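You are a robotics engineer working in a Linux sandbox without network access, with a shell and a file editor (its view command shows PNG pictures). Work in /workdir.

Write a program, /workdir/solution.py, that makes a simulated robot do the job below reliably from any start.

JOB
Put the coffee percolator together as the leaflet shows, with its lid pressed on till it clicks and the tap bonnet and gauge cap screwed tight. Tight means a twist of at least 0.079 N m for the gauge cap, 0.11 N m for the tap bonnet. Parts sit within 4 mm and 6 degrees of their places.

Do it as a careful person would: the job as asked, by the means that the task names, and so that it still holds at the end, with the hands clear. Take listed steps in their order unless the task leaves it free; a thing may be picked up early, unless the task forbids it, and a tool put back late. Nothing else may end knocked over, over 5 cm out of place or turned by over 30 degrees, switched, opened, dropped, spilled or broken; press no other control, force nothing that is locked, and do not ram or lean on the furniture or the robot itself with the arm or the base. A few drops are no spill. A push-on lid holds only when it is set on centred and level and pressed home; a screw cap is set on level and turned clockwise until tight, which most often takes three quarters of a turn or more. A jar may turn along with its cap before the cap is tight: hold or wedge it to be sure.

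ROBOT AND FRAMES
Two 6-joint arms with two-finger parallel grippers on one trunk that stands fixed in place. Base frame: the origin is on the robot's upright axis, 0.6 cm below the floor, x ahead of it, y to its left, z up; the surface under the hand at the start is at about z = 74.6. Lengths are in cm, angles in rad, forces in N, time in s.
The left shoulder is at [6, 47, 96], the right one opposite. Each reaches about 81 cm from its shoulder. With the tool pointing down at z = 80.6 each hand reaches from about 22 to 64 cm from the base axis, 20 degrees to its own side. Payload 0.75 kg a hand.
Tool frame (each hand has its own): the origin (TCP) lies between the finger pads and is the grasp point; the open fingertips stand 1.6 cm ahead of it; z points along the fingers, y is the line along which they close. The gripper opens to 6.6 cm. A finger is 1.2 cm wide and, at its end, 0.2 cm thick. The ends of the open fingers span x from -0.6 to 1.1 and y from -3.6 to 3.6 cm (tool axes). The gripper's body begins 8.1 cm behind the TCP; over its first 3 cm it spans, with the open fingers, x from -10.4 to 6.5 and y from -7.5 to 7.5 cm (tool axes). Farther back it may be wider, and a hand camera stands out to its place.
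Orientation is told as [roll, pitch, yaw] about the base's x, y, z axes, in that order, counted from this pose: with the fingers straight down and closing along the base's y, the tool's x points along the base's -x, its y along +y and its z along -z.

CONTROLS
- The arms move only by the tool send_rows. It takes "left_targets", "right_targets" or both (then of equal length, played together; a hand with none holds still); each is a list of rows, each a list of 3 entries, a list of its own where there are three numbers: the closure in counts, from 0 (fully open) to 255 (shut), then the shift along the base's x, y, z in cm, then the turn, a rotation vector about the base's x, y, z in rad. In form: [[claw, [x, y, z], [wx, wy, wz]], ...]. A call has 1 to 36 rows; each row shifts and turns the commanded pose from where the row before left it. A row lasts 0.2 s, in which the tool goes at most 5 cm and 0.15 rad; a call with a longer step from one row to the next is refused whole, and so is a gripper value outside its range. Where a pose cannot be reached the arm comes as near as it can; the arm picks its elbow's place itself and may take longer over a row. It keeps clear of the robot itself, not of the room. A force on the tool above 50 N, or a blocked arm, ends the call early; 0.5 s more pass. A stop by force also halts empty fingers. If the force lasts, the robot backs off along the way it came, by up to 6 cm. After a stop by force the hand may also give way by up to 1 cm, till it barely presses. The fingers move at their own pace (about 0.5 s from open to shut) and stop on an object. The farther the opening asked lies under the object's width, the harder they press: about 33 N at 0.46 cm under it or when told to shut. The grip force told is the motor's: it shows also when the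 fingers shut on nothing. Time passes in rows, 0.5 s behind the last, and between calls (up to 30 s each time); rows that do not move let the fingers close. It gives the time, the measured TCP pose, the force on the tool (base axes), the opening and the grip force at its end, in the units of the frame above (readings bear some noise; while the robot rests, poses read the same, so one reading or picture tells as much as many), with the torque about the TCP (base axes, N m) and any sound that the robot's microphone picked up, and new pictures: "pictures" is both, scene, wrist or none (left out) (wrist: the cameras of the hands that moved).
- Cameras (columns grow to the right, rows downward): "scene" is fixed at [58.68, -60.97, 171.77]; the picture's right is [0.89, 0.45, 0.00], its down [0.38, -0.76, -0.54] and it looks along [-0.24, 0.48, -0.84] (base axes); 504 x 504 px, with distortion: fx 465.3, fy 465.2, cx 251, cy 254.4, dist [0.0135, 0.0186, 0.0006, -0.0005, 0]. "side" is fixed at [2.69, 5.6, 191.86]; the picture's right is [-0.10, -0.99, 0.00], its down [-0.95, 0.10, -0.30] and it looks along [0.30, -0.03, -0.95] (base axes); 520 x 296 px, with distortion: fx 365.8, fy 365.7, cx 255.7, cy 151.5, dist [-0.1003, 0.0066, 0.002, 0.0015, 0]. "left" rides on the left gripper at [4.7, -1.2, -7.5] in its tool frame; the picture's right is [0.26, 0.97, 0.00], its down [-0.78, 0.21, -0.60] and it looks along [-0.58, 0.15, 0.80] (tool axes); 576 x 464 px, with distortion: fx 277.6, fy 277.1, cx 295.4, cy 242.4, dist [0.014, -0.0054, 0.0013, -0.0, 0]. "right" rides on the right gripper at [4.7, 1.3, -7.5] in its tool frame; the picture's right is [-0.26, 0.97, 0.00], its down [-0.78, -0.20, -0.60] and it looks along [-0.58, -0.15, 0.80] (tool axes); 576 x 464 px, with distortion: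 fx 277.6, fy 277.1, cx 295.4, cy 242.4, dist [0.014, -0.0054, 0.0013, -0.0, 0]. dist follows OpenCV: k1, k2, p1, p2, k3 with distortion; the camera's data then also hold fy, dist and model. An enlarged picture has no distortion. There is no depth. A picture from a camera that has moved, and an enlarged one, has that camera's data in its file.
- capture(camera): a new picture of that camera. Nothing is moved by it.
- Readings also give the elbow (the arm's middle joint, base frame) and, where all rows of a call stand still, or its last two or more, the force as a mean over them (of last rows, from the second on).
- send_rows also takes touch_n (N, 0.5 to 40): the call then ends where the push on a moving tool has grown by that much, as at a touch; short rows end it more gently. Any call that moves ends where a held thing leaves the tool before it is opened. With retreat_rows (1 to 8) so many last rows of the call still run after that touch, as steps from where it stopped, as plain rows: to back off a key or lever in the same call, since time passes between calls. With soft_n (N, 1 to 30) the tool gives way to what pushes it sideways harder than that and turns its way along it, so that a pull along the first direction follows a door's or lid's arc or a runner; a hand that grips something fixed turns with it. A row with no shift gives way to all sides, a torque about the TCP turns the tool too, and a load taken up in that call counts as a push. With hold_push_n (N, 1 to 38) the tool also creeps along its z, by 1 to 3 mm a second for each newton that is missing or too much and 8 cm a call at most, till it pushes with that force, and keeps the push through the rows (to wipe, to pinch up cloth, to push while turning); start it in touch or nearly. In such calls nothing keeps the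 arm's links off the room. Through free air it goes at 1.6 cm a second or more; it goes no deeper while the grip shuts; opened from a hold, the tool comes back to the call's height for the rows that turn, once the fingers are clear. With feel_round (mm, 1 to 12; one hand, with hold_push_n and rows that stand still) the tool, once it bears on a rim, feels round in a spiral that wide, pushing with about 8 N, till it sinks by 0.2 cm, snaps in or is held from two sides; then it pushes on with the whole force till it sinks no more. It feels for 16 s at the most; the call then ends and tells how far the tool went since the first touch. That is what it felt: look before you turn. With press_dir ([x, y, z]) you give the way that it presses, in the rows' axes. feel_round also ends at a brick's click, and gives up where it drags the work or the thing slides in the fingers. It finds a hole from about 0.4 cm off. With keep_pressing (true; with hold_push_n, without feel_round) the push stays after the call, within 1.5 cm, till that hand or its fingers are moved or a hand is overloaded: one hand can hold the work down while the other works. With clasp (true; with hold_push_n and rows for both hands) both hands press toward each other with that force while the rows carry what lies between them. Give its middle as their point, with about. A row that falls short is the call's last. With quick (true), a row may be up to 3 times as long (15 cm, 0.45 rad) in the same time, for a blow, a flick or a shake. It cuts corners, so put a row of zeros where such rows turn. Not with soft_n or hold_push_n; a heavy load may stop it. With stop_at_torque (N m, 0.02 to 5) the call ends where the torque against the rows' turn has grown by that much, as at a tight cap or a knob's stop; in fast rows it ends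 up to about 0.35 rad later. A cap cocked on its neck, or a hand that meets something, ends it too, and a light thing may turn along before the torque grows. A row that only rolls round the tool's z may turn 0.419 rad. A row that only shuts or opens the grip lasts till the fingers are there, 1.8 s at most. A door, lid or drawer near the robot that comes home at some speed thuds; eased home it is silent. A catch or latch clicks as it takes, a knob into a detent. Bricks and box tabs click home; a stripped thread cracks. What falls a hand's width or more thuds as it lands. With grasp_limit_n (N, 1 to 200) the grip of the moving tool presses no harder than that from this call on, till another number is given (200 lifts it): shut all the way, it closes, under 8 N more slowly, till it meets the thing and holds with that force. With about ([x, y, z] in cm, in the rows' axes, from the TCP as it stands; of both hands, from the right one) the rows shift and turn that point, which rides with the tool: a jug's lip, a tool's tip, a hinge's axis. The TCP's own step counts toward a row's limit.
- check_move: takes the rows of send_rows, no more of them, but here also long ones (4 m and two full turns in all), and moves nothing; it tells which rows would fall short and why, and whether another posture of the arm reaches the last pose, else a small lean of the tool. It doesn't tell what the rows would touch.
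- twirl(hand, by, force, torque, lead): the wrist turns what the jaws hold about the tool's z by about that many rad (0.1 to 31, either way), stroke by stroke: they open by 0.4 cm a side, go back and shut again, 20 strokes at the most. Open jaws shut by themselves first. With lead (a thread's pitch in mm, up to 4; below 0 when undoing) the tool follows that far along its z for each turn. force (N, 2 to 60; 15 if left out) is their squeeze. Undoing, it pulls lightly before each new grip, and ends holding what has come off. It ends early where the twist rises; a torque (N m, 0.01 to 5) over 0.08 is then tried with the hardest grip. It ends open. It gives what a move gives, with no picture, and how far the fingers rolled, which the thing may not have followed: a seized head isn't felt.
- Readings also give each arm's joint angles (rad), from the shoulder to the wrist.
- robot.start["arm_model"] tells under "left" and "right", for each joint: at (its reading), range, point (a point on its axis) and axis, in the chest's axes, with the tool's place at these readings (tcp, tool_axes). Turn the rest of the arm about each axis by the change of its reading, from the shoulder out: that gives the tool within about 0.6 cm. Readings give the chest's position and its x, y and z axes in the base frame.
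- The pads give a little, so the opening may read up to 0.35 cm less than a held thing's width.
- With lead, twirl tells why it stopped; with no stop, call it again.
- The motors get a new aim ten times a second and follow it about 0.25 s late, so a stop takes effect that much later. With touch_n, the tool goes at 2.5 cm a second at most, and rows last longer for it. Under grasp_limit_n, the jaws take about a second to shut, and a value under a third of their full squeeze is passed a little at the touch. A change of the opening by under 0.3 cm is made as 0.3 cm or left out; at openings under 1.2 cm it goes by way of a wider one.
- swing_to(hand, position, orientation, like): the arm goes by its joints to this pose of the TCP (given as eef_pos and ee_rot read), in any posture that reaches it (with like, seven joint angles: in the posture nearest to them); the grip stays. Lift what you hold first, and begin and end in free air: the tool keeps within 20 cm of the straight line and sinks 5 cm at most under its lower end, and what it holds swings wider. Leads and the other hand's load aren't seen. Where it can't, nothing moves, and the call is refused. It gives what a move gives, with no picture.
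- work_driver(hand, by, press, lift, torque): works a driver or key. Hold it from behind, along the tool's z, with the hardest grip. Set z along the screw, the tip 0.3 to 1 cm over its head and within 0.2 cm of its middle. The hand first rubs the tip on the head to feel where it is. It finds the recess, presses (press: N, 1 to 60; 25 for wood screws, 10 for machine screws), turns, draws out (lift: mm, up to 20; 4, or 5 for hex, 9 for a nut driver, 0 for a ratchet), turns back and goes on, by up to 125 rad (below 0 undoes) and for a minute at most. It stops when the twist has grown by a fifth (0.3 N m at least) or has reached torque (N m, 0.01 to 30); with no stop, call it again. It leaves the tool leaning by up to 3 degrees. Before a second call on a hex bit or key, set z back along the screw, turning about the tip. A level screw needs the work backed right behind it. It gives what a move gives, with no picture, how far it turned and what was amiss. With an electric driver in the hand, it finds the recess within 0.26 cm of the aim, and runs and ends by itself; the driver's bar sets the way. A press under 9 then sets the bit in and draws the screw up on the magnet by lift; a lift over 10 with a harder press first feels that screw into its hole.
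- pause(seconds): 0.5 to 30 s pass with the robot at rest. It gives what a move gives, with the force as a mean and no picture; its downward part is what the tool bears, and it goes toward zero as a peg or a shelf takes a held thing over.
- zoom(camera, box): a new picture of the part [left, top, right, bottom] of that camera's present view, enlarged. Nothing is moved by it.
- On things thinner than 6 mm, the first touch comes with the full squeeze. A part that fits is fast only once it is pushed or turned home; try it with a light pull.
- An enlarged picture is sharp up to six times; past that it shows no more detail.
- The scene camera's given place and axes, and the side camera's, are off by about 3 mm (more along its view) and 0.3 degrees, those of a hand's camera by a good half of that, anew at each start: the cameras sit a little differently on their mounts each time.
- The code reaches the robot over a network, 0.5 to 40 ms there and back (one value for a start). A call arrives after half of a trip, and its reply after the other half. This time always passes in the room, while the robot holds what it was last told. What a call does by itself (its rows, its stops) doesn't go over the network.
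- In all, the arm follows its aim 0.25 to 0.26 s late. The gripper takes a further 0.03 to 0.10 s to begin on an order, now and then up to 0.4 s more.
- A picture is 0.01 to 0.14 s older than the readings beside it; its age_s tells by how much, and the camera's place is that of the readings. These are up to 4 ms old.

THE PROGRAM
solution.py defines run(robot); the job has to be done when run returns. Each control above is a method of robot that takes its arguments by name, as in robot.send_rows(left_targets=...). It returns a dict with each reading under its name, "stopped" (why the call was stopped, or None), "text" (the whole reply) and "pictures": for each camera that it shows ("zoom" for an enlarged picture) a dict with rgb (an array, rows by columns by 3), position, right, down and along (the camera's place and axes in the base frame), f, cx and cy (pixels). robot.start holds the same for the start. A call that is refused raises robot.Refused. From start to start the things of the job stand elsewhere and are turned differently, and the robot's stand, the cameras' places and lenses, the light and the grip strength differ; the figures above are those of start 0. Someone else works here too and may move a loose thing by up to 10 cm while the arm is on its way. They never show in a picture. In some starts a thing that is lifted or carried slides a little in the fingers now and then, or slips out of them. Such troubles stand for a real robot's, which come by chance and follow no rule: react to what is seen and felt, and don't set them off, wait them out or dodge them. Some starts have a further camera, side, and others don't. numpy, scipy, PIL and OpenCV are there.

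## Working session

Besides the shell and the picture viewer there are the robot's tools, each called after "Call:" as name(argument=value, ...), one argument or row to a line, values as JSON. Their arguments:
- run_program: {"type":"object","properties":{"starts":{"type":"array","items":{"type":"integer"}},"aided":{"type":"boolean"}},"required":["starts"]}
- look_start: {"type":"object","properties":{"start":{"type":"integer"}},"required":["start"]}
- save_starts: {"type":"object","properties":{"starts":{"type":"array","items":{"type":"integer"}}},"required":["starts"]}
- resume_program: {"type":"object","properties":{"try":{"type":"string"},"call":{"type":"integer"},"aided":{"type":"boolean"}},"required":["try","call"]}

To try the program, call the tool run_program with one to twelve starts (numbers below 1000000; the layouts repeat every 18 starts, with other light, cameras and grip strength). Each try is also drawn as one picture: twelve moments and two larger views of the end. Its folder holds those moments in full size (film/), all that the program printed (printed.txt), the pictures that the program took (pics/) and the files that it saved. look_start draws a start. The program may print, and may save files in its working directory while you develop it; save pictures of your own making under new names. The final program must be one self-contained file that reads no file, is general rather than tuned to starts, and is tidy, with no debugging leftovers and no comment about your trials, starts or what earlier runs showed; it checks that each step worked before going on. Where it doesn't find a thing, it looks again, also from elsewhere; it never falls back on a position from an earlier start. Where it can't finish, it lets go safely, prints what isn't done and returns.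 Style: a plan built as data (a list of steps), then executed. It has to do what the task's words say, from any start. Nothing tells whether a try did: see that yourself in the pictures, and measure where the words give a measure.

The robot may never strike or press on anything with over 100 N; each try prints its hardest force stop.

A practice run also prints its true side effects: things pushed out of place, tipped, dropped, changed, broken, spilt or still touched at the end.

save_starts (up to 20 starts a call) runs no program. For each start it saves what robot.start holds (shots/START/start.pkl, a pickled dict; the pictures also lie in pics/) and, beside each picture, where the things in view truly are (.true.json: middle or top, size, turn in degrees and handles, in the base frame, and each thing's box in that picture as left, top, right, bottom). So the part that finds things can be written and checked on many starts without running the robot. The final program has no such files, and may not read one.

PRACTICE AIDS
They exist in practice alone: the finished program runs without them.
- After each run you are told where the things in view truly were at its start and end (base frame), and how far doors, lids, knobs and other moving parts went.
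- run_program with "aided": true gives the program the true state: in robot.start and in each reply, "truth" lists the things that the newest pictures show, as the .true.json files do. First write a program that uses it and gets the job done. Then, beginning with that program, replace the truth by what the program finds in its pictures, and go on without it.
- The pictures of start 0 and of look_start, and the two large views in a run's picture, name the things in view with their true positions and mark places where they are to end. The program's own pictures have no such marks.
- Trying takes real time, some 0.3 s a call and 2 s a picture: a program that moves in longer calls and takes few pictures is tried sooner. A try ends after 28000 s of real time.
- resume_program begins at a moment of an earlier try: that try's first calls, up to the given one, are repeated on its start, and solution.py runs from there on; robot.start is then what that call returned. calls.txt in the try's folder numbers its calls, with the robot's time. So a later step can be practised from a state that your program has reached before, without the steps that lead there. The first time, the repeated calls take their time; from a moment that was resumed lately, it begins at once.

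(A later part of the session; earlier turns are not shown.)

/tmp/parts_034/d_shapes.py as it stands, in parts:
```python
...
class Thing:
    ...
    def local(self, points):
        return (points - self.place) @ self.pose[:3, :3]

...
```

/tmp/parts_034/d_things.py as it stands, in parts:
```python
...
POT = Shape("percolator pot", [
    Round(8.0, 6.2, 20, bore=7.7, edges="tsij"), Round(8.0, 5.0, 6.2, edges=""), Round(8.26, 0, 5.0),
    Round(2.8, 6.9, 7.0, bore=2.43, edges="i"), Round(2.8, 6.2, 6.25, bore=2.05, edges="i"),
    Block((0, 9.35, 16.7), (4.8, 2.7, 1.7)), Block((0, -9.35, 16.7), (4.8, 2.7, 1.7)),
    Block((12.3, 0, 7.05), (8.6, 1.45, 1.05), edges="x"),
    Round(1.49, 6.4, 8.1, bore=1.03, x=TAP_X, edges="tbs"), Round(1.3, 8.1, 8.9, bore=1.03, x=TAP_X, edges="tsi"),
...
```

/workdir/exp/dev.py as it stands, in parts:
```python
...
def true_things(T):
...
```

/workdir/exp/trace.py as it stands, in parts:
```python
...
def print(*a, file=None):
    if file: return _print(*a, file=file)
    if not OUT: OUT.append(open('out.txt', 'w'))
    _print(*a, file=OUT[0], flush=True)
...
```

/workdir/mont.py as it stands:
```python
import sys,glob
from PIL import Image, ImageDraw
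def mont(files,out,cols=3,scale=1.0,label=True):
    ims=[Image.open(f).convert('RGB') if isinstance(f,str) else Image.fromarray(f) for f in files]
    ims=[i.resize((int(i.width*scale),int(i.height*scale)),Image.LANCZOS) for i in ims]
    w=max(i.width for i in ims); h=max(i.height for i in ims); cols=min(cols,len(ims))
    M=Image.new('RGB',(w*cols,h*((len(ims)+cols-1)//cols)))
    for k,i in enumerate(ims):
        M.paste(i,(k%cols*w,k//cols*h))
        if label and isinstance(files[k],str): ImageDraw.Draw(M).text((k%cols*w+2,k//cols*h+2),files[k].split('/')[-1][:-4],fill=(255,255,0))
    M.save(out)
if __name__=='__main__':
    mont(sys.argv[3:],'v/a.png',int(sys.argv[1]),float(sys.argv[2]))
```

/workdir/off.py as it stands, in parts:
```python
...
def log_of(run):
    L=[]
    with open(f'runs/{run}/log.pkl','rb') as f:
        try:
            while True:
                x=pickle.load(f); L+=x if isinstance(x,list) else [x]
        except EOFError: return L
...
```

```bash
cd /workdir && ./o 034_start17 270 284 "fit take_hold" | cut -c1-130; ls runs/034_start17/fit_2[78]*lid.jpg | tr '\n' ' '; python3 mont.py 4 0.8 $(ls runs/034_start17/fit_2[78]*lid.jpg | tail -6 | head -3)
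```

```text
 #270 glide engage miss [-0.06 0.16 0.62] turn [1.15 -0.3 0. ] F [-1.58 -2.2 -1.27] in pot [0.01 -0.17 21.82]
 #271 urge sink F [-0.95 -1.42 -0.87] [0.16 0.09 20.88] lag [0.39 -0.06 0.09]
 #272 urge sink F [-0.26 -0.52 -0.5 ] [0.05 0.01 20.17] lag [0.29 -0.26 0.49]
 #273 urge sink F [1.09 3.61 2.82] [-0.12 -0.1 19.71] lag [0.1 -0.53 0.58]
 #274 urge sink F [1.34 3.65 3.32] [-0.13 -0.05 19.66] lag [0.03 -0.62 0.27]
 #275 urge sink F [1.16 3.4 4.46] [-0.14 -0.05 19.65] lag [-0.03 -0.67 -0.06]
 #276 urge sink F [4.58 7. 5.73] [-0.13 -0.05 19.68] lag [-0.08 -0.71 -0.4 ]
 #277 urge stir F [3.41 4.9 3.25] [0.01 -0.07 19.71] lag [0.04 -0.68 -0.42]
 #278 urge stir F [1.65 2.94 0.4 ] [0.05 -0.03 19.7 ] lag [0.06 -0.64 -0.41]
 #278 SUNK lid to 19.70 aim 19.10 off [-0.06 0.01]
 #279 glide engage miss [-0.26 -0.7 0.56] turn [0.06 -0.2 0.04] F [-0.51 -0.89 -0.81] in pot [0.48 0.57 22.76]
Trouble while trying to press the lid on till it clicks: the lid can't be put down the way it sits in the fingers
 #279 state trouble
 #280 send_rows right hand out of reach, approached as far as the arm can: row 1 (row 1: the arm is stretched; short by 2.0 cm and
 #282 fit check_load lid share 0.10 n 107 d [-0.03 0.03 0.04] turn [-0.42 -0.78 -0.05]
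 #282 fit check_load lid share 0.16 n 98 d [-0.54 0.46 0.72] turn [7.06 8.61 -0.43]
Trouble while trying to press the lid on till it clicks: the lid doesn't show between the fingers
 #282 state trouble
 #284 fit check_load lid share 0.10 n 107 d [-0.05 0.02 0.05] turn [-0.52 -0.31 0.1 ]
 #284 fit check_load lid share 0.16 n 100 d [-0.44 0.34 0.73] turn [5.3 6.83 -0.02]
Trouble while trying to press the lid on till it clicks: the lid doesn't show between the fingers
 #284 state trouble
runs/034_start17/fit_282_lid.jpg runs/034_start17/fit_284_lid.jpg runs/034_start17/fit_286_lid.jpg runs/034_start17/fit_288_lid.jpg 
```

View /workdir/v/a.png

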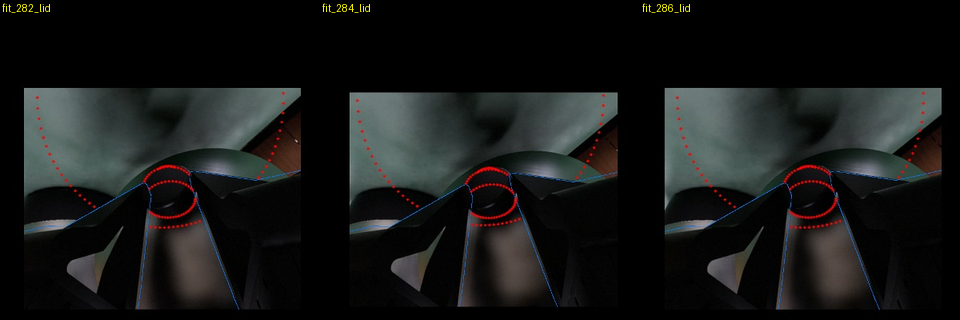

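```bash
cd /workdir && ./o 034_start17 212 269 "fit take_hold\|settle\|state\|fit check" | cut -c1-110 | sed 's/lag.*//'; cat > tl.py <<'E'
"""tl.py run from to name : truth of a thing against the pot"""
from off import *
run,a0,b0,nm=sys.argv[1:]; L=log_of(run); last=None
for n in range(int(a0),int(b0)+1):
    T={t['name']:t for t in L[n][2].get('truth') or []}; s=[t for k,t in T.items() if nm in k]; p=T.get(POT.name)
    if s and p:
        P=true_things({POT.name:p})[POT]; x='%s t%s p%.1f'%(P.local(np.array(s[0]['centre'])).round(1),s[0]['tilt'],p['foot_top_z'][1]-p['foot_top_z'][0]-20)
        if x!=last: print(n,' '.join(x.split()),end='; ')
        last=x
E
python3 tl.py 034_start17 236 283 lid; grep -A1 "#280" runs/034_start17/out.txt | cut -c1-300 | head -1
```

```text
 #212 fit <genexpr> water spreader share 0.59 n 592 d [0.05 -0.08 0.03] turn [-0.08 0.02 0. ]
 #212 fit <genexpr> water spreader share 0.59 n 594 d [0.05 -0.08 -0.97] turn [-0.08 0.02 -0. ]
 #212 SEAT water spreader [0.05 -0.08 0.03] 0.1 true (array([-0.09, 0.14, 17.2 ]), 0)
Done: lay the spreader on the basket.
== #212 step 5 press the lid on till it clicks cpu 79 mem 329 14:10
 #220 hold left pot pitch 8 opening 2.98 q [-0.98 0.6 1.48 0.14 1.01 -1.16]
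 #225 glide let_go miss [-0.02 0.05 -0.22] turn [0.17 0.01 0.19] F [-0.34 0.32 -1.47] 
 #226 glide drag_pot miss [0.03 0.05 -0.08] turn [0.23 0.01 0.14] F [-0.08 0.26 -1.4 ] 
 #244 hold right lid pitch 30 opening 3.44 q [0.49 0.7 1.53 0.53 1.17 -2.22]
 #245 glide pick_up miss [-0.09 0.14 -0.15] turn [0.44 0.04 0.16] F [0.18 0.16 -2.5 ] in pot [10.36 21.13 3.78
 #246 load at [0.36 0. 1.22] axis [-0.5 -0. -0.87]
 #253 load at [0.41 -0. 1.2 ] axis [-0.5 -0. -0.87]
 #254 glide engage miss [-0.08 -0.09 -0.51] turn [-0.4 0.45 -0.2 ] F [-0.39 0.36 -0.23] in pot [0.1 0.06 20.69
 #255 urge sink F [-2.86 -4.28 -1.91] [0.06 0.05 20.38] 
 #256 urge sink F [0.07 1.41 3. ] [-0.25 -0.11 19.94] 
 #257 urge sink F [1.38 2.9 5.19] [-0.28 -0.12 19.92] 
 #258 urge sink F [-1.32 -1.37 1.97] [0.07 0.03 19.76] 
 #259 urge sink F [-1. 1.15 5.15] [-0.07 -0.07 19.78] 
 #260 urge stir F [-0.63 0.02 3.46] [-0.08 -0.04 19.73] 
 #261 urge sink F [-0.75 0.06 7.13] [-0.09 -0.05 19.72] 
 #262 urge stir F [0.59 0.66 2.99] [-0.15 0.04 19.73] 
 #262 SUNK lid to 19.73 aim 19.10 off [0.16 0.02]
 #263 glide engage miss [-0.06 0.32 0.24] turn [0.25 -0.22 0.22] F [-2.25 -4.1 -1.72] in pot [-0.05 -0.32 22.4
 #269 load at [0.44 -0.01 1.22] axis [-0.4 0.01 -0.92]
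236 [10.1 21.2 2.3] t0 p0.0; 244 [10.2 21.2 2.3] t0 p0.0; 245 [10.3 21.1 6.1] t0 p0.0; 248 [13.9 14.7 24.9] t12 p0.0; 249 [14.2 9.9 24.2] t0 p0.0; 252 [-0.2 0. 23.9] t1 p0.0; 254 [-0.3 -0.1 23. ] t1 p0.0; 255 [-0.3 -0.1 22.7] t1 p0.0; 256 [-0.7 -0.2 22.2] t0 p0.0; 257 [-0.7 -0.3 22.2] t1 p0.0; 258 [-0.4 -0.2 22.1] t5 p0.0; 259 [-0.6 -0.3 22.1] t6 p0.0; 260 [-0.6 -0.3 22. ] t7 p0.0; 262 [-0.7 -0.3 22. ] t6 p0.0; 263 [-0.6 -0.6 24.7] t7 p0.0; 265 [14.9 1. 24.7] t6 p0.0; 268 [-0.9 -0. 24.3] t6 p0.0; 270 [-0.3 -0.4 24.2] t1 p0.0; 271 [-0.2 -0.2 23.3] t1 p0.0; 272 [-0.5 -0.4 22.6] t1 p0.0; 273 [-0.5 -0.3 22. ] t5 p0.0; 277 [-0.4 -0.2 22. ] t5 p0.1; 278 [-0.4 -0.2 22. ] t5 p0.0; 279 [-0.2 0.2 25.2] t5 p0.0; 281 [ 5.1 21.4 9.4] t100 p0.0; 283 [ 4.7 20.9 9. ] t98 p0.0;    #280 send_rows right hand out of reach, approached as far as the arm can: row 1 (row 1: the arm is stretched; short by 2.0 cm and 0.07 rad)
```

```bash
cd /workdir; ls; wc -l parts/*.py; free -m
```

```text
chk.py
d
dry.py
e.py
ed.py
exp
mk.py
mont.py
o
off.py
parts
pics
plot.py
runs
s
shots
solution.py
src
start0
t1.py
t10.py
t11.py
t2.py
t3.py
t4.py
t5.py
t6.py
t7.py
t8.py
t9.py
tab.py
tl.py
v
  105 parts/a_geometry.py
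  231 parts/b_arm.py
  160 parts/c_view.py
  208 parts/d_shapes.py
   86 parts/d_things.py
  131 parts/e_fitting.py
  148 parts/e_search.py
  269 parts/f_planning.py
  136 parts/g_shop.py
  525 parts/h_skills.py
   52 parts/i_plan.py
 2051 total
               total        used        free      shared  buff/cache   available
Mem:            3984         364        3436          13         431        3619
Swap:              0           0           0
```

```bash
cd /workdir; cat parts/h_skills.py
```

```text
# --------------------------------------------------------------------------- taking hold and letting go

def outline_points(thing):
    return carry(thing.pose, thing.shape.points)


def held(arm):
    return Thing(arm.load.shape, arm.pose @ arm.load.pose)


def has_lost_load(arm):
    return arm.opening < arm.load.grip.width - 0.6


def tool_at(arm, pose, height):
    """The pose of the tool with the held part so high above a pose."""
    return shifted(pose, height * Z) @ inverse(arm.load.pose)


def height_over(arm, pose):
    return held(arm).place[2] - pose[2, 3]


def take_hold(shop, plan):
    """Closes the hand on a thing, making sure on the way in that it is still there."""
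    arm, thing, grip = plan.arm, plan.thing, plan.grip
    others, views = shop.obstacles(thing.shape), []
    arm.set_opening(grip.width + grip.gape)
    shop.travel(arm, backed(thing.pose @ plan.grasp, APPROACH))
    for back in (APPROACH, 2.5, 0.0):
        if views:
            shop.settle(arm, backed(thing.pose @ plan.grasp, back), PAD, 0.1 + 0.1 * back)
        views.append(shop.look(arm, outline_points(thing)))
        thing = fit(plan.thing, views, resting_leeway(thing, 0.3, 0.03), others).thing
        shown = fit(thing, views[-1:], JUST_THERE, others)
        if shown.expected > 20 and shown.share < 0.75 * thing.shape.sure:
            raise Trouble(f"the {thing.shape.name} is no longer where it was seen")
    close_on(shop, arm, thing, grip)


def close_on(shop, arm, thing, grip):
    """Shuts the fingers on the thing between them, which they centre and square."""
    pose = inverse(arm.pose) @ thing.pose
    shop.grip(arm, 0)
    if abs(arm.opening - grip.width + 0.15) > 0.45:
        raise Trouble(f"the fingers close to {arm.opening:.1f} cm, which is not the {thing.shape.name}'s width")
    held_at = carry(pose, np.array([grip.place]))[0]
    square = turn_onto(pose[:3, 2], unit(pose[:3, 2] * [1, 0, 1]))
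    arm.load = Load(thing.shape, grip, frame(held_at * [1, 0, 1], square) @ frame(-held_at) @ pose)


def pick_up(shop, plan):
    arm = plan.arm
    take_hold(shop, plan)
    arm.load.taken_from = held(arm).pose
    del shop.things[plan.thing.shape]
    shop.glide(arm, shifted(arm.pose, 4 * Z), pace=0.7, rest=2)
    check_load(shop, arm)


def check_load(shop, arm):
    """Finds how the part sits between the fingers now."""
    load, part = arm.load, held(arm)
    if has_lost_load(arm):
        raise Trouble(f"the {load.shape.name} has left the fingers")
    view = shop.look(arm, outline_points(part))
    pads = view.tool @ frame(carry(load.pose, np.array([load.grip.place]))[0])
    firm = fit(part, [view], Leeway((0.08, 0.03, 0.05), (0.01, 0.02, 0), pads))
    slid = fit(part, [view], Leeway((0.3, 0.03, 0.45), (0.01, 0.12, 0), pads))
    result = firm if firm.share > 0.85 * slid.share else slid
    if result.share < load.shape.sure:
        raise Trouble(f"the {load.shape.name} doesn't show between the fingers")
    load.pose = inverse(view.tool) @ result.thing.pose


def sink(shop, arm, pose, aim, enough, stride, stir=0.15):
    """Lowers the held part to a height over a pose, step by step, while the wrist keeps its foot in line.

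    Where it bears on something before it is low enough, it is stirred under that light touch to find its way.
    """
    foot, radii, behind, gain = arm.load.pose[:3, 3], [stir, 2 * stir], 0.0, 0.9
    touch = 0.011 * norm((arm.pose[:3, 3] - arm.shoulder)[:2])
    while (height := height_over(arm, pose)) > aim:
        step = 0
        if behind < touch:
            step = min(stride, height - aim + 0.15, stride + touch - 0.2 - behind)
            lower = arm.solve(shifted(arm.pose, -step * Z))
            steered = arm.nudged(lower, foot, gain * (pose[:3, 3] - held(arm).place))
            shop.urge(arm, np.linspace(0, steered - arm.joints, 3 + int(step / 0.3))[1:])
        elif radii and height > enough:
            shop.stir(arm, foot, radii.pop(0))
        else:
            break
        behind, gain = max(behind + step - height + height_over(arm, pose), 0), 0.5
    return height


def let_go(shop, arm, rise=4.0):
    shop.grip(arm, arm.load.grip.width + arm.load.grip.berth)
    arm.load = None
    shop.glide(arm, shifted(arm.pose, rise * Z), pace=0.7, rest=2)


def best_turn(shop, arm, load, goal, drop, wound_up=False):
    """The goal of a held part, turned about its axis as suits the arm best."""
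    goals = goal @ TURNS
    poses = goals @ inverse(load.pose)
    cost = placing_strain(arm, load.grip, poses, (0, drop, drop / 2), shop.obstacles(load.shape), shop.table, 0.0)
    if not np.isfinite(cost.min()):
        raise Trouble(f"the {load.shape.name} can't be put down the way it sits in the fingers")
    return goals[np.argmin(cost + 10 * np.abs(poses[:, 2, 1]) + wound_up * arm.solve(poses)[:, 5])]


def set_down(shop, arm, pose):
    shop.travel(arm, tool_at(arm, pose, 4.5))
    check_load(shop, arm)
    shop.settle(arm, tool_at(arm, pose, 3.2), arm.load.pose[:3, 3], 0.15)
    shop.glide(arm, tool_at(arm, pose, 1.0), pace=0.4, rest=2)
    sink(shop, arm, pose, -0.4, np.inf, 0.4)
    shop.things[arm.load.shape] = Thing(arm.load.shape, frame([*held(arm).place[:2], pose[2, 3]], pose[:3, :3]))
    let_go(shop, arm)


def free_hands(shop):
    """Puts back what is being carried, opens the hands and takes them out of the way."""
    for arm in shop.arms:
        if arm.load and arm.load.taken_from is not None and not has_lost_load(arm):
            set_down(shop, arm, arm.load.taken_from)
        if shop.things and not is_parked(arm):
            shop.grip(arm, arm.opening + 1.2 * (arm.squeeze > 2))
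            arm.load = None
            for way in (-APPROACH * arm.pose[:3, 2], 5 * Z, 5 * Z):
                q = arm.solve(shifted(arm.pose, np.linspace(0, way, 6)))
                room = clearance(arm, q, shop.riding_points(arm), shop.obstacles())
                if arm.margin(q[-1]) > 0 and room.min() > min(room[0] - 0.3, 0.3):
                    shop.play({arm: q[1:]})
            shop.park(arm)


# --------------------------------------------------------------------------- bringing things within reach

def shortfall(shop, seat, poses):
    """By how much the seat of the pot in these poses and its part are beyond the easy reach of one arm.

    Any lack of room for a hand that turns over a screw neck adds to it.
    """
    def beyond(places, arm, reach):
        return np.maximum(norm((places - arm.shoulder)[..., :2]) - reach, 0)

    seats, part = carry(poses, seat.x * X[None])[..., 0, :], shop.things[seat.part].middle
    costs = [(beyond(seats, arm, 52 if seat.x else 58), beyond(part, arm, 54)) for arm in shop.arms]
    lack = np.min([to_seat + to_part for to_seat, to_part in costs], axis=0) - min(to_part for _, to_part in costs)
    if seat.twist:
        sweep = 6.5 * heading(np.arange(0, math.tau, 0.7)) + (seat.depth + 15) * Z
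        lack += 2.5 * (FAR - distance_to(shop.fixtures(), seats[..., None, :] + sweep).min(-1))
    return lack


def slide_pot(shop, seat, room=0.0):
    """Slides the pot to where this seat, and if possible the later ones, are easy to reach, with room round the part.

    First it clears the way.
    """
    def all_shortfalls(poses):
        return 3 * crowding(poses, shop.things[seat.part], room) + sum(
            (0.7 if other is seat else 0.15) * shortfall(shop, other, poses) for other in SEATS if other.part in shop.things)

    fixed = shop.fixtures() + [thing for thing in shop.things.values() if not thing.shape.grips]
    loose = [thing for thing in shop.things.values() if thing.shape.grips and thing is not shop.pot]
    route = pot_route(shop.pot, shop.bench, fixed, loose, all_shortfalls)
    for thing in loose:
        crossed = thing.distance(carry(route, np.r_[POT_WALL, POT_FITTINGS])).min(1)
        if crossed.min() < min(0.5, crossed[0]) or crowding(route[-1], thing) > max(4, crowding(route[0], thing)):
            for plan, goal in itertools.islice(stopovers(shop, thing, route), 1):
                move_on_table(shop, plan, goal)
    while len(route) > 1:
        route = drag_pot(shop, route)


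def drag_pot(shop, route):
    """Takes the pot as far along its route as one grasp can; returns the rest of the route."""
    plan, count = plan_drag(shop.arms, route, shop.on_pot(), shop.obstacles(POT, *shop.fitted), shop.table)
    if not (arm := plan.arm):
        raise Trouble("no hand can take hold of the pot")
    take_hold(shop, plan)
    poses = np.concatenate([between(a, b, (0.25, 0.5, 0.75, 1)) for a, b in zip(route, route[1:count])])
    poses[:, 2, 3] = (arm.pose @ inverse(plan.grasp) @ frame(plan.grip.place))[2, 3] - plan.grip.place[2]
    for first in range(0, len(poses), 12):
        shop.play({arm: arm.solve(poses[first:first + 12] @ plan.grasp)}, touching=True)
    reached = held(arm).pose
    shop.things[POT] = Thing(POT, frame([*reached[:2, 3], shop.pot.place[2]], about(Z, bearing(reached[:3, 0]))))
    let_go(shop, arm)
    shop.glide(arm, backed(arm.pose, 2), rest=3)
    check_swivel(shop, [shop.look(arm)], plan.grip)
    return np.concatenate([shop.pot.pose[None], route[count:]])


def check_swivel(shop, views, grip):
    """Finds how far the pot has swivelled between the fingers that dragged it."""
    pivot = carry(shop.pot.pose, np.array([grip.place]))[0]
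    leeway = Leeway((0.3, 0.3, 0), (0, 0, 0.07), frame(pivot))
    results = [fit(moved(shop.pot, pivot, turn * np.eye(6)[5]), views, leeway, shop.obstacles(POT))
               for turn in np.linspace(-0.9, 0.9, 9)]
    shop.things[POT] = max(results, key=lambda result: result.share * (result.expected + 1) ** 0.25).thing
    check_pot(shop, views, 0.3)


def check_pot(shop, views, shift, rise=0.0):
    results = [fit(shop.pot, views, Leeway((far, far, rise), (0, 0, far / 15)), shop.obstacles(POT)) for far in (shift, 0.8)]
    result = results[int(results[0].share < 0.85 * results[1].share)]
    if result.share < POT.sure:
        raise Trouble("the pot is no longer where it was seen")
    shop.things[POT] = result.thing


def plan_fetch(shop, thing, seat):
    """The best way to take a part from where it is straight to its seat."""
    others = shop.obstacles(thing.shape)
    ways = pickings(shop.arms, thing, thing.shape.grips, others, shop.table, on_axis=bool(seat.twist))
    return plan_carry(ways, shop.pot.pose @ frame((seat.x, 0, seat.depth)), seat.over - seat.depth, others, shop.table)


def ways_to_shift(shop, thing):
    grips = thing.shape.grips + thing.shape.spare_grips
    narrow = [replace(grip, gape=0.9) for grip in grips]
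    return pickings(shop.arms, thing, grips + narrow, shop.obstacles(thing.shape), shop.table)


def stopovers(shop, thing, route):
    """Ways to stand a part, or else to lay it, on a free spot off the pot's route, each with the part as it is then."""
    shape, others, ways = thing.shape, shop.obstacles(thing.shape), ways_to_shift(shop, thing)
    spots = free_spots(thing, shop.arms, shop.bench, others + [Thing(POT, pose) for pose in route[:0:-3]])
    rests = sorted((rest for rest in shape.rests if rest.steady), key=lambda rest: rest.tilt)
    for rest, spot in itertools.product(rests, spots):
        goals = [resting(shape, rest, spot, yaw) for yaw in np.arange(0, 360 if rest.tilt else 1, 30) * DEG]
        options = [(plan_carry(ways, goal.pose, 4.5, others, shop.table), goal) for goal in goals
                   if distance_to(others, outline_points(goal)).min() > 1.4 and crowding(route[-1], goal) < 3]
        yield from sorted((option for option in options if option[0].arm), key=lambda option: option[0].cost)


def move_on_table(shop, plan, goal):
    pick_up(shop, plan)
    set_down(shop, plan.arm, best_turn(shop, plan.arm, plan.arm.load, goal.pose, 4.5))


def plan_next_leg(shop, seat):
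    """The best way to take a part to its seat, or on to a spot from which it gets there more easily.

    Returns the plan, and the part as it is on that spot or None.
    """
    def onward_cost(part):
        if part.axis[2] < 0.9 and seat.twist:
            upright = Thing(part.shape, frame([*part.middle[:2], shop.table]))
            standing_up = plan_carry(ways_to_shift(shop, part), upright.pose, 4.5, shop.obstacles(part.shape), shop.table)
            return 3 + standing_up.cost + onward_cost(upright)
        spins = TURNS[:max(part.shape.period // 15, 1)]
        return max(plan_fetch(shop, Thing(part.shape, pose), seat).cost for pose in part.pose @ spins)

    direct = plan_fetch(shop, shop.things[seat.part], seat)
    options = [(direct.cost, direct, None)]
    for plan, goal in stopovers(shop, shop.things[seat.part], shop.pot.pose[None]) if direct.cost > 9 else ():
        if np.isfinite(cost := plan.cost + onward_cost(goal) + 1):
            options.append((cost, plan, goal))
        if len(options) > 6 or cost < 9:
            break
    return min(options, key=lambda option: option[0])[1:]


def bring_near(shop, seat):
    """Moves the pot and the part about until a hand can take the part straight to its seat; returns how."""
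    if seat.part not in shop.things:
        raise Trouble(f"the {seat.part.name} is not to be seen on the table")
    if shortfall(shop, seat, shop.pot.pose) > 3:
        slide_pot(shop, seat)
    for room in range(10, 15):
        plan, goal = plan_next_leg(shop, seat)
        if goal:
            move_on_table(shop, plan, goal)
        elif plan.arm:
            return plan
        else:
            slide_pot(shop, seat, room)
    raise Trouble(f"no hand can take the {seat.part.name} the way it lies")


def fetch(shop, seat):
    """Looks at the seat, then picks up its part in such a way that it can go onto it; returns the arm."""
    plan = bring_near(shop, seat)
    axis = seat_axis(shop, plan.arm, Load(seat.part, plan.grip, inverse(plan.grasp)), seat)
    sight_seat(shop, plan.arm, seat, shifted(axis, seat.over * Z) @ plan.grasp, 2)
    pick_up(shop, plan)
    return plan.arm


# --------------------------------------------------------------------------- looking at the seats

def vantage_poses(shop, arm, near, points, count):
    """Poses near a given one from which the points show past the hand and its load, each from another side."""
    view, things = shop.look(arm), shop.obstacles()
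    offsets = np.stack(np.meshgrid(np.arange(-14, 15, 2.0), np.arange(-14, 15, 2.0), (0, 3, 7)), -1).reshape(-1, 3)
    poses = shifted(near, offsets)
    poses = poses[arm.margin(arm.solve(poses)) > 0.05]
    poses = poses[clearance(arm, arm.solve(poses), shop.riding_points(arm), things) > 1.3]
    if not len(poses):
        raise Trouble("there is no room to look at the seat")
    worth, rays = [], []
    for pose in poses:
        eye = (pose @ arm.mount)[:3, 3]
        pixels, depth = view.project(carry(view.tool @ inverse(pose), points))
        shown = view.shows(pixels) * np.exp(-norm((pixels - view.centre) / view.size) ** 2)
        for thing in [shop.pot, *(Thing(load.shape, pose @ arm.load.pose) for load in view.loads)]:
            shown *= ~thing.hides(eye, points)
        rays.append(unit(points.mean(0) - eye))
        worth.append(shown.mean() / (norm(points - eye).mean() + 0.3 * norm(pose[:3, 3] - arm.pose[:3, 3])))
    chosen = [np.argmax(worth)]
    while len(chosen) < count:
        worth = worth * np.minimum(angle_between(np.array(rays), rays[chosen[-1]]), 0.7)
        chosen.append(np.argmax(worth))
    return poses[chosen]


def look_round(shop, arm, near, points, count):
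    """A whole and an enlarged view of the points from each of so many sides."""
    views = []
    for pose in vantage_poses(shop, arm, near, points, count):
        shop.travel(arm, pose)
        views += [shop.look(arm), shop.look(arm, points)]
    return views


def sight_seat(shop, arm, seat, near, count):
    measure_seat(shop, seat, look_round(shop, arm, near, carry(shop.pot.pose, seat.marks), count), 0.2, 0.08 * (count - 1))


def measure_seat(shop, seat, views, shift, rise):
    """Finds just where the pot is, or the stem in it if the part goes onto that."""
    if seat.on is POT:
        return check_pot(shop, views, shift, rise)
    stem = Thing(STEM, shop.pot.pose @ shop.fitted[STEM])
    result = fit(stem, views, Leeway((shift, shift, rise)), shop.obstacles(STEM))
    if result.share < SURE:
        raise Trouble("the stem doesn't stand where it did")
    shop.fitted[STEM] = inverse(shop.pot.pose) @ result.thing.pose


def seat_foot(shop, seat):
    """Where the seat's axis meets the table."""
    return shop.pot.pose @ frame(shop.fitted[STEM][:3, 3] - FLOOR * Z if seat.on is STEM else seat.x * X)


def seat_axis(shop, arm, load, seat):
    """The foot of the seat's axis, turned as the load shall be."""
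    goal = best_turn(shop, arm, load, shifted(seat_foot(shop, seat), seat.depth * Z), seat.over - seat.depth, bool(seat.twist))
    return shifted(goal, -seat.depth * Z)


def part_at(shop, seat, height):
    return Thing(seat.part, shifted(seat_foot(shop, seat), height * Z))


def find_on_seat(shop, arm, seat, near):
    """Looks for the part on its seat from two sides; returns it as it sits there, or None."""
    points = outline_points(part_at(shop, seat, seat.home))
    points = points[points[:, 2] > points[:, 2].max() - max(2.2, 2 * seat.part.radius)]
    shop.fitted[seat.part] = frame((seat.x, 0, seat.home))
    views = look_round(shop, arm, near, points[::1 + len(points) // 60], 2)
    if seat.x:
        check_pot(shop, views, 0.3)
    others = shop.obstacles(seat.part)
    leeway = Leeway((0.25, 0.25, 0.3), (0.03, 0.03, 0.15 * bool(seat.part.period)), frame(points.mean(0)))
    result = max((fit(best_spin(part_at(shop, seat, seat.home + higher), views, others), views, leeway, others)
                  for higher in (0, 1.0)), key=lambda result: result.share)
    if result.share < seat.part.sure or (seat.part.colour and not has_its_colour(result.thing, views)):
        del shop.fitted[seat.part]
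        return None
    shop.things.pop(seat.part, None)
    return result.thing


def is_home(shop, seat, part):
    return -0.7 < part.place[2] - part_at(shop, seat, seat.home).place[2] < 0.4 and angle_between(part.axis, Z) < 6 * DEG


# --------------------------------------------------------------------------- putting parts on their seats

def line_up(shop, arm, seat):
    """Holds the part over its seat and measures both; returns the seat's axis."""
    axis = seat_axis(shop, arm, arm.load, seat)
    hides_seat = seat.part.radius > 5
    if hides_seat:
        sight_seat(shop, arm, seat, tool_at(arm, axis, seat.over), 1)
    shop.travel(arm, tool_at(arm, axis, seat.over))
    check_load(shop, arm)
    if not hides_seat:
        measure_seat(shop, seat, [shop.look(arm), shop.look(arm, carry(shop.pot.pose, seat.marks))], 0.08, 0)
    return frame(seat_foot(shop, seat)[:3, 3], axis[:3, :3])


def engage(shop, arm, seat):
    """Brings the held part into the mouth of its seat; returns the seat's axis."""
    aim = max(seat.mouth - 0.9, seat.depth - 0.25)
    for _ in range(3):
        axis = line_up(shop, arm, seat)
        shop.glide(arm, tool_at(arm, axis, seat.mouth + min(seat.hover - 1, 2.2)), pace=0.6, rest=2)
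        if sink(shop, arm, axis, aim, aim + 0.35, 0.3, seat.stir) < aim + 0.55:
            return axis
        shop.glide(arm, tool_at(arm, axis, seat.over), pace=0.6, rest=2)
    raise Trouble(f"the {seat.part.name} doesn't go into its seat")


def lower(shop, arm, seat, axis):
    """Leads the engaged part down as far as the hand has room."""
    heights = np.arange(seat.depth, seat.home - 0.01, -0.1)
    q = arm.solve(np.array([tool_at(arm, axis, height) for height in heights]))
    room = clearance(arm, q, hand_points(arm, arm.load.grip.width + arm.load.grip.berth), [shop.pot])
    lowest = heights[max(np.cumprod((room > 0.8) & (arm.margin(q) > 0)).sum() - 1, 0)]
    sink(shop, arm, axis, lowest - 0.1, lowest + 0.3, 0.9)


def work_in(shop, arm, seat, axis):
    """Wiggles a part that sits tight down into its seat, under a push that is too light to upset the pot."""
    foot = arm.load.pose[:3, 3]
    for _ in range(8):
        shop.stir(arm, foot, 0.35)
        if height_over(arm, axis) > seat.home:
            shop.push(arm, foot, 1.2)


def press_home(shop, arm, seat, axis):
    """Pushes the held lid down harder and harder till it clicks."""
    knob, pushed = carry(arm.load.pose, np.array([arm.load.grip.place]))[0], 0
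    while not pushed or not shop.has_clicked and pushed < 52 and arm.force[2] < 42:
        shop.push(arm, knob, 4)
        pushed += 4
    shop.push(arm, knob, -pushed)
    if not shop.has_clicked:
        raise Trouble("the lid doesn't click")


def follow_neck(shop, part):
    """Notes how the pot has turned on its foot, by the part on one of its necks."""
    shop.things[POT] = Thing(POT, frame(shop.pot.place, about(Z, bearing(part.place - shop.pot.place))))


def regrip(shop, arm, seat, height):
    """Lets go of a screwed part whose foot is at that height, winds the wrist back over it and takes hold again."""
    load, part = arm.load, held(arm)
    part.pose = frame([*part.place[:2], shop.pot.place[2] + height], about(Z, bearing(part.pose[:3, 0])))
    rise = part.shape.height - load.grip.place[2] + 1.2
    let_go(shop, arm, rise)
    step = (part.shape.period or 10) * DEG
    wound_back = bearing(arm.pose[:3, 1]) - 90 * DEG + arm.motors[5] - JOINT_LOW[5] - 0.1

    def grasp_on(thing):
        turn = wound_back - (wound_back - bearing(thing.pose[:3, 0])) % step
        pads = thing.place + (load.grip.place[2] + seat.depth - height) * Z
        return frame(pads, about(Z, turn) @ FINGERS_DOWN) @ frame(-PAD * Z)

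    shop.swing({arm: arm.solve(shifted(grasp_on(part), rise * Z))}, rest=3)
    views = [shop.look(arm, outline_points(part))]
    leeway = Leeway((0.2, 0.2, 0.04), (0, 0, 0.1 * bool(part.shape.period)))
    result = max((fit(guess, views, leeway) for guess in (part, best_spin(part, views, []))), key=lambda result: result.share)
    if result.share < part.shape.sure:
        raise Trouble(f"the {part.shape.name} doesn't show on its neck")
    follow_neck(shop, result.thing)
    if abs(arm.solve(grasp_on(result.thing))[5] - arm.joints[5]) > 0.3:
        shop.swing({arm: arm.solve(shifted(grasp_on(result.thing), rise * Z))})
    shop.settle(arm, grasp_on(result.thing), PAD * Z, 0.1)
    close_on(shop, arm, result.thing, load.grip)


def pull_tight(shop, arm, seat):
    """Twists on in small steps; returns whether the part holds its twist with the wrist's friction on top."""
    twists = []
    while len(twists) < 20:
        shop.roll(arm, 0.03)
        twists.append(arm.twist)
        if arm.twist > 1.5 * seat.twist + 0.15:
            return True
    return np.median(twists[-8:]) > seat.twist + 0.1


def screw_tight(shop, arm, seat, axis):
    """Turns the held part clockwise, stroke by stroke, till it is tight."""
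    start, turned = min(height_over(arm, axis), seat.depth), 0
    while turned < 5 * math.tau:
        before = arm.motors[5]
        if shop.roll(arm, max(JOINT_HIGH[5] - 0.65 - before, 0.05), stop_at_torque=0.12) and pull_tight(shop, arm, seat):
            return follow_neck(shop, held(arm))
        turned += max(arm.motors[5] - before, 2)
        regrip(shop, arm, seat, max(start - THREAD_PITCH * turned / math.tau, seat.home))
        shop.push(arm, PAD * Z, 2)
    raise Trouble(f"the {seat.part.name} turns without getting tight")


def put_on(shop, seat, finish):
    """Brings a part to its seat, finishes it there in the given way, and makes sure by sight that it is home.

    After a trouble the part may be on its seat already; then it is taken hold of there.
    """
    part = None
    if seat.part in shop.brought and (plan := plan_fetch(shop, part_at(shop, seat, seat.depth), seat)).arm:
        part = find_on_seat(shop, plan.arm, seat, shifted(plan.thing.pose @ plan.grasp, 4 * Z))
    if part and finish is lower and is_home(shop, seat, part):
        return
    if part:
        plan = plan_fetch(shop, part, seat)
        if not (arm := plan.arm):
            raise Trouble(f"no hand can take hold of the {seat.part.name} on its seat")
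        take_hold(shop, plan)
        axis = frame(seat_foot(shop, seat)[:3, 3], about(Z, bearing(held(arm).pose[:3, 0])))
    else:
        arm = fetch(shop, seat)
        shop.brought.add(seat.part)
        shop.has_clicked = False
        axis = engage(shop, arm, seat)
        arm.load.taken_from = None
    finish(shop, arm, seat, axis)
    below_rim = 0 if seat.x else shop.pot.place[2] + POT.height - arm.pose[2, 3]
    let_go(shop, arm, 4 + max(below_rim, 0))
    part = find_on_seat(shop, arm, seat, arm.pose)
    if not part or not is_home(shop, seat, part):
        raise Trouble(f"the {seat.part.name} doesn't sit in its place")
```

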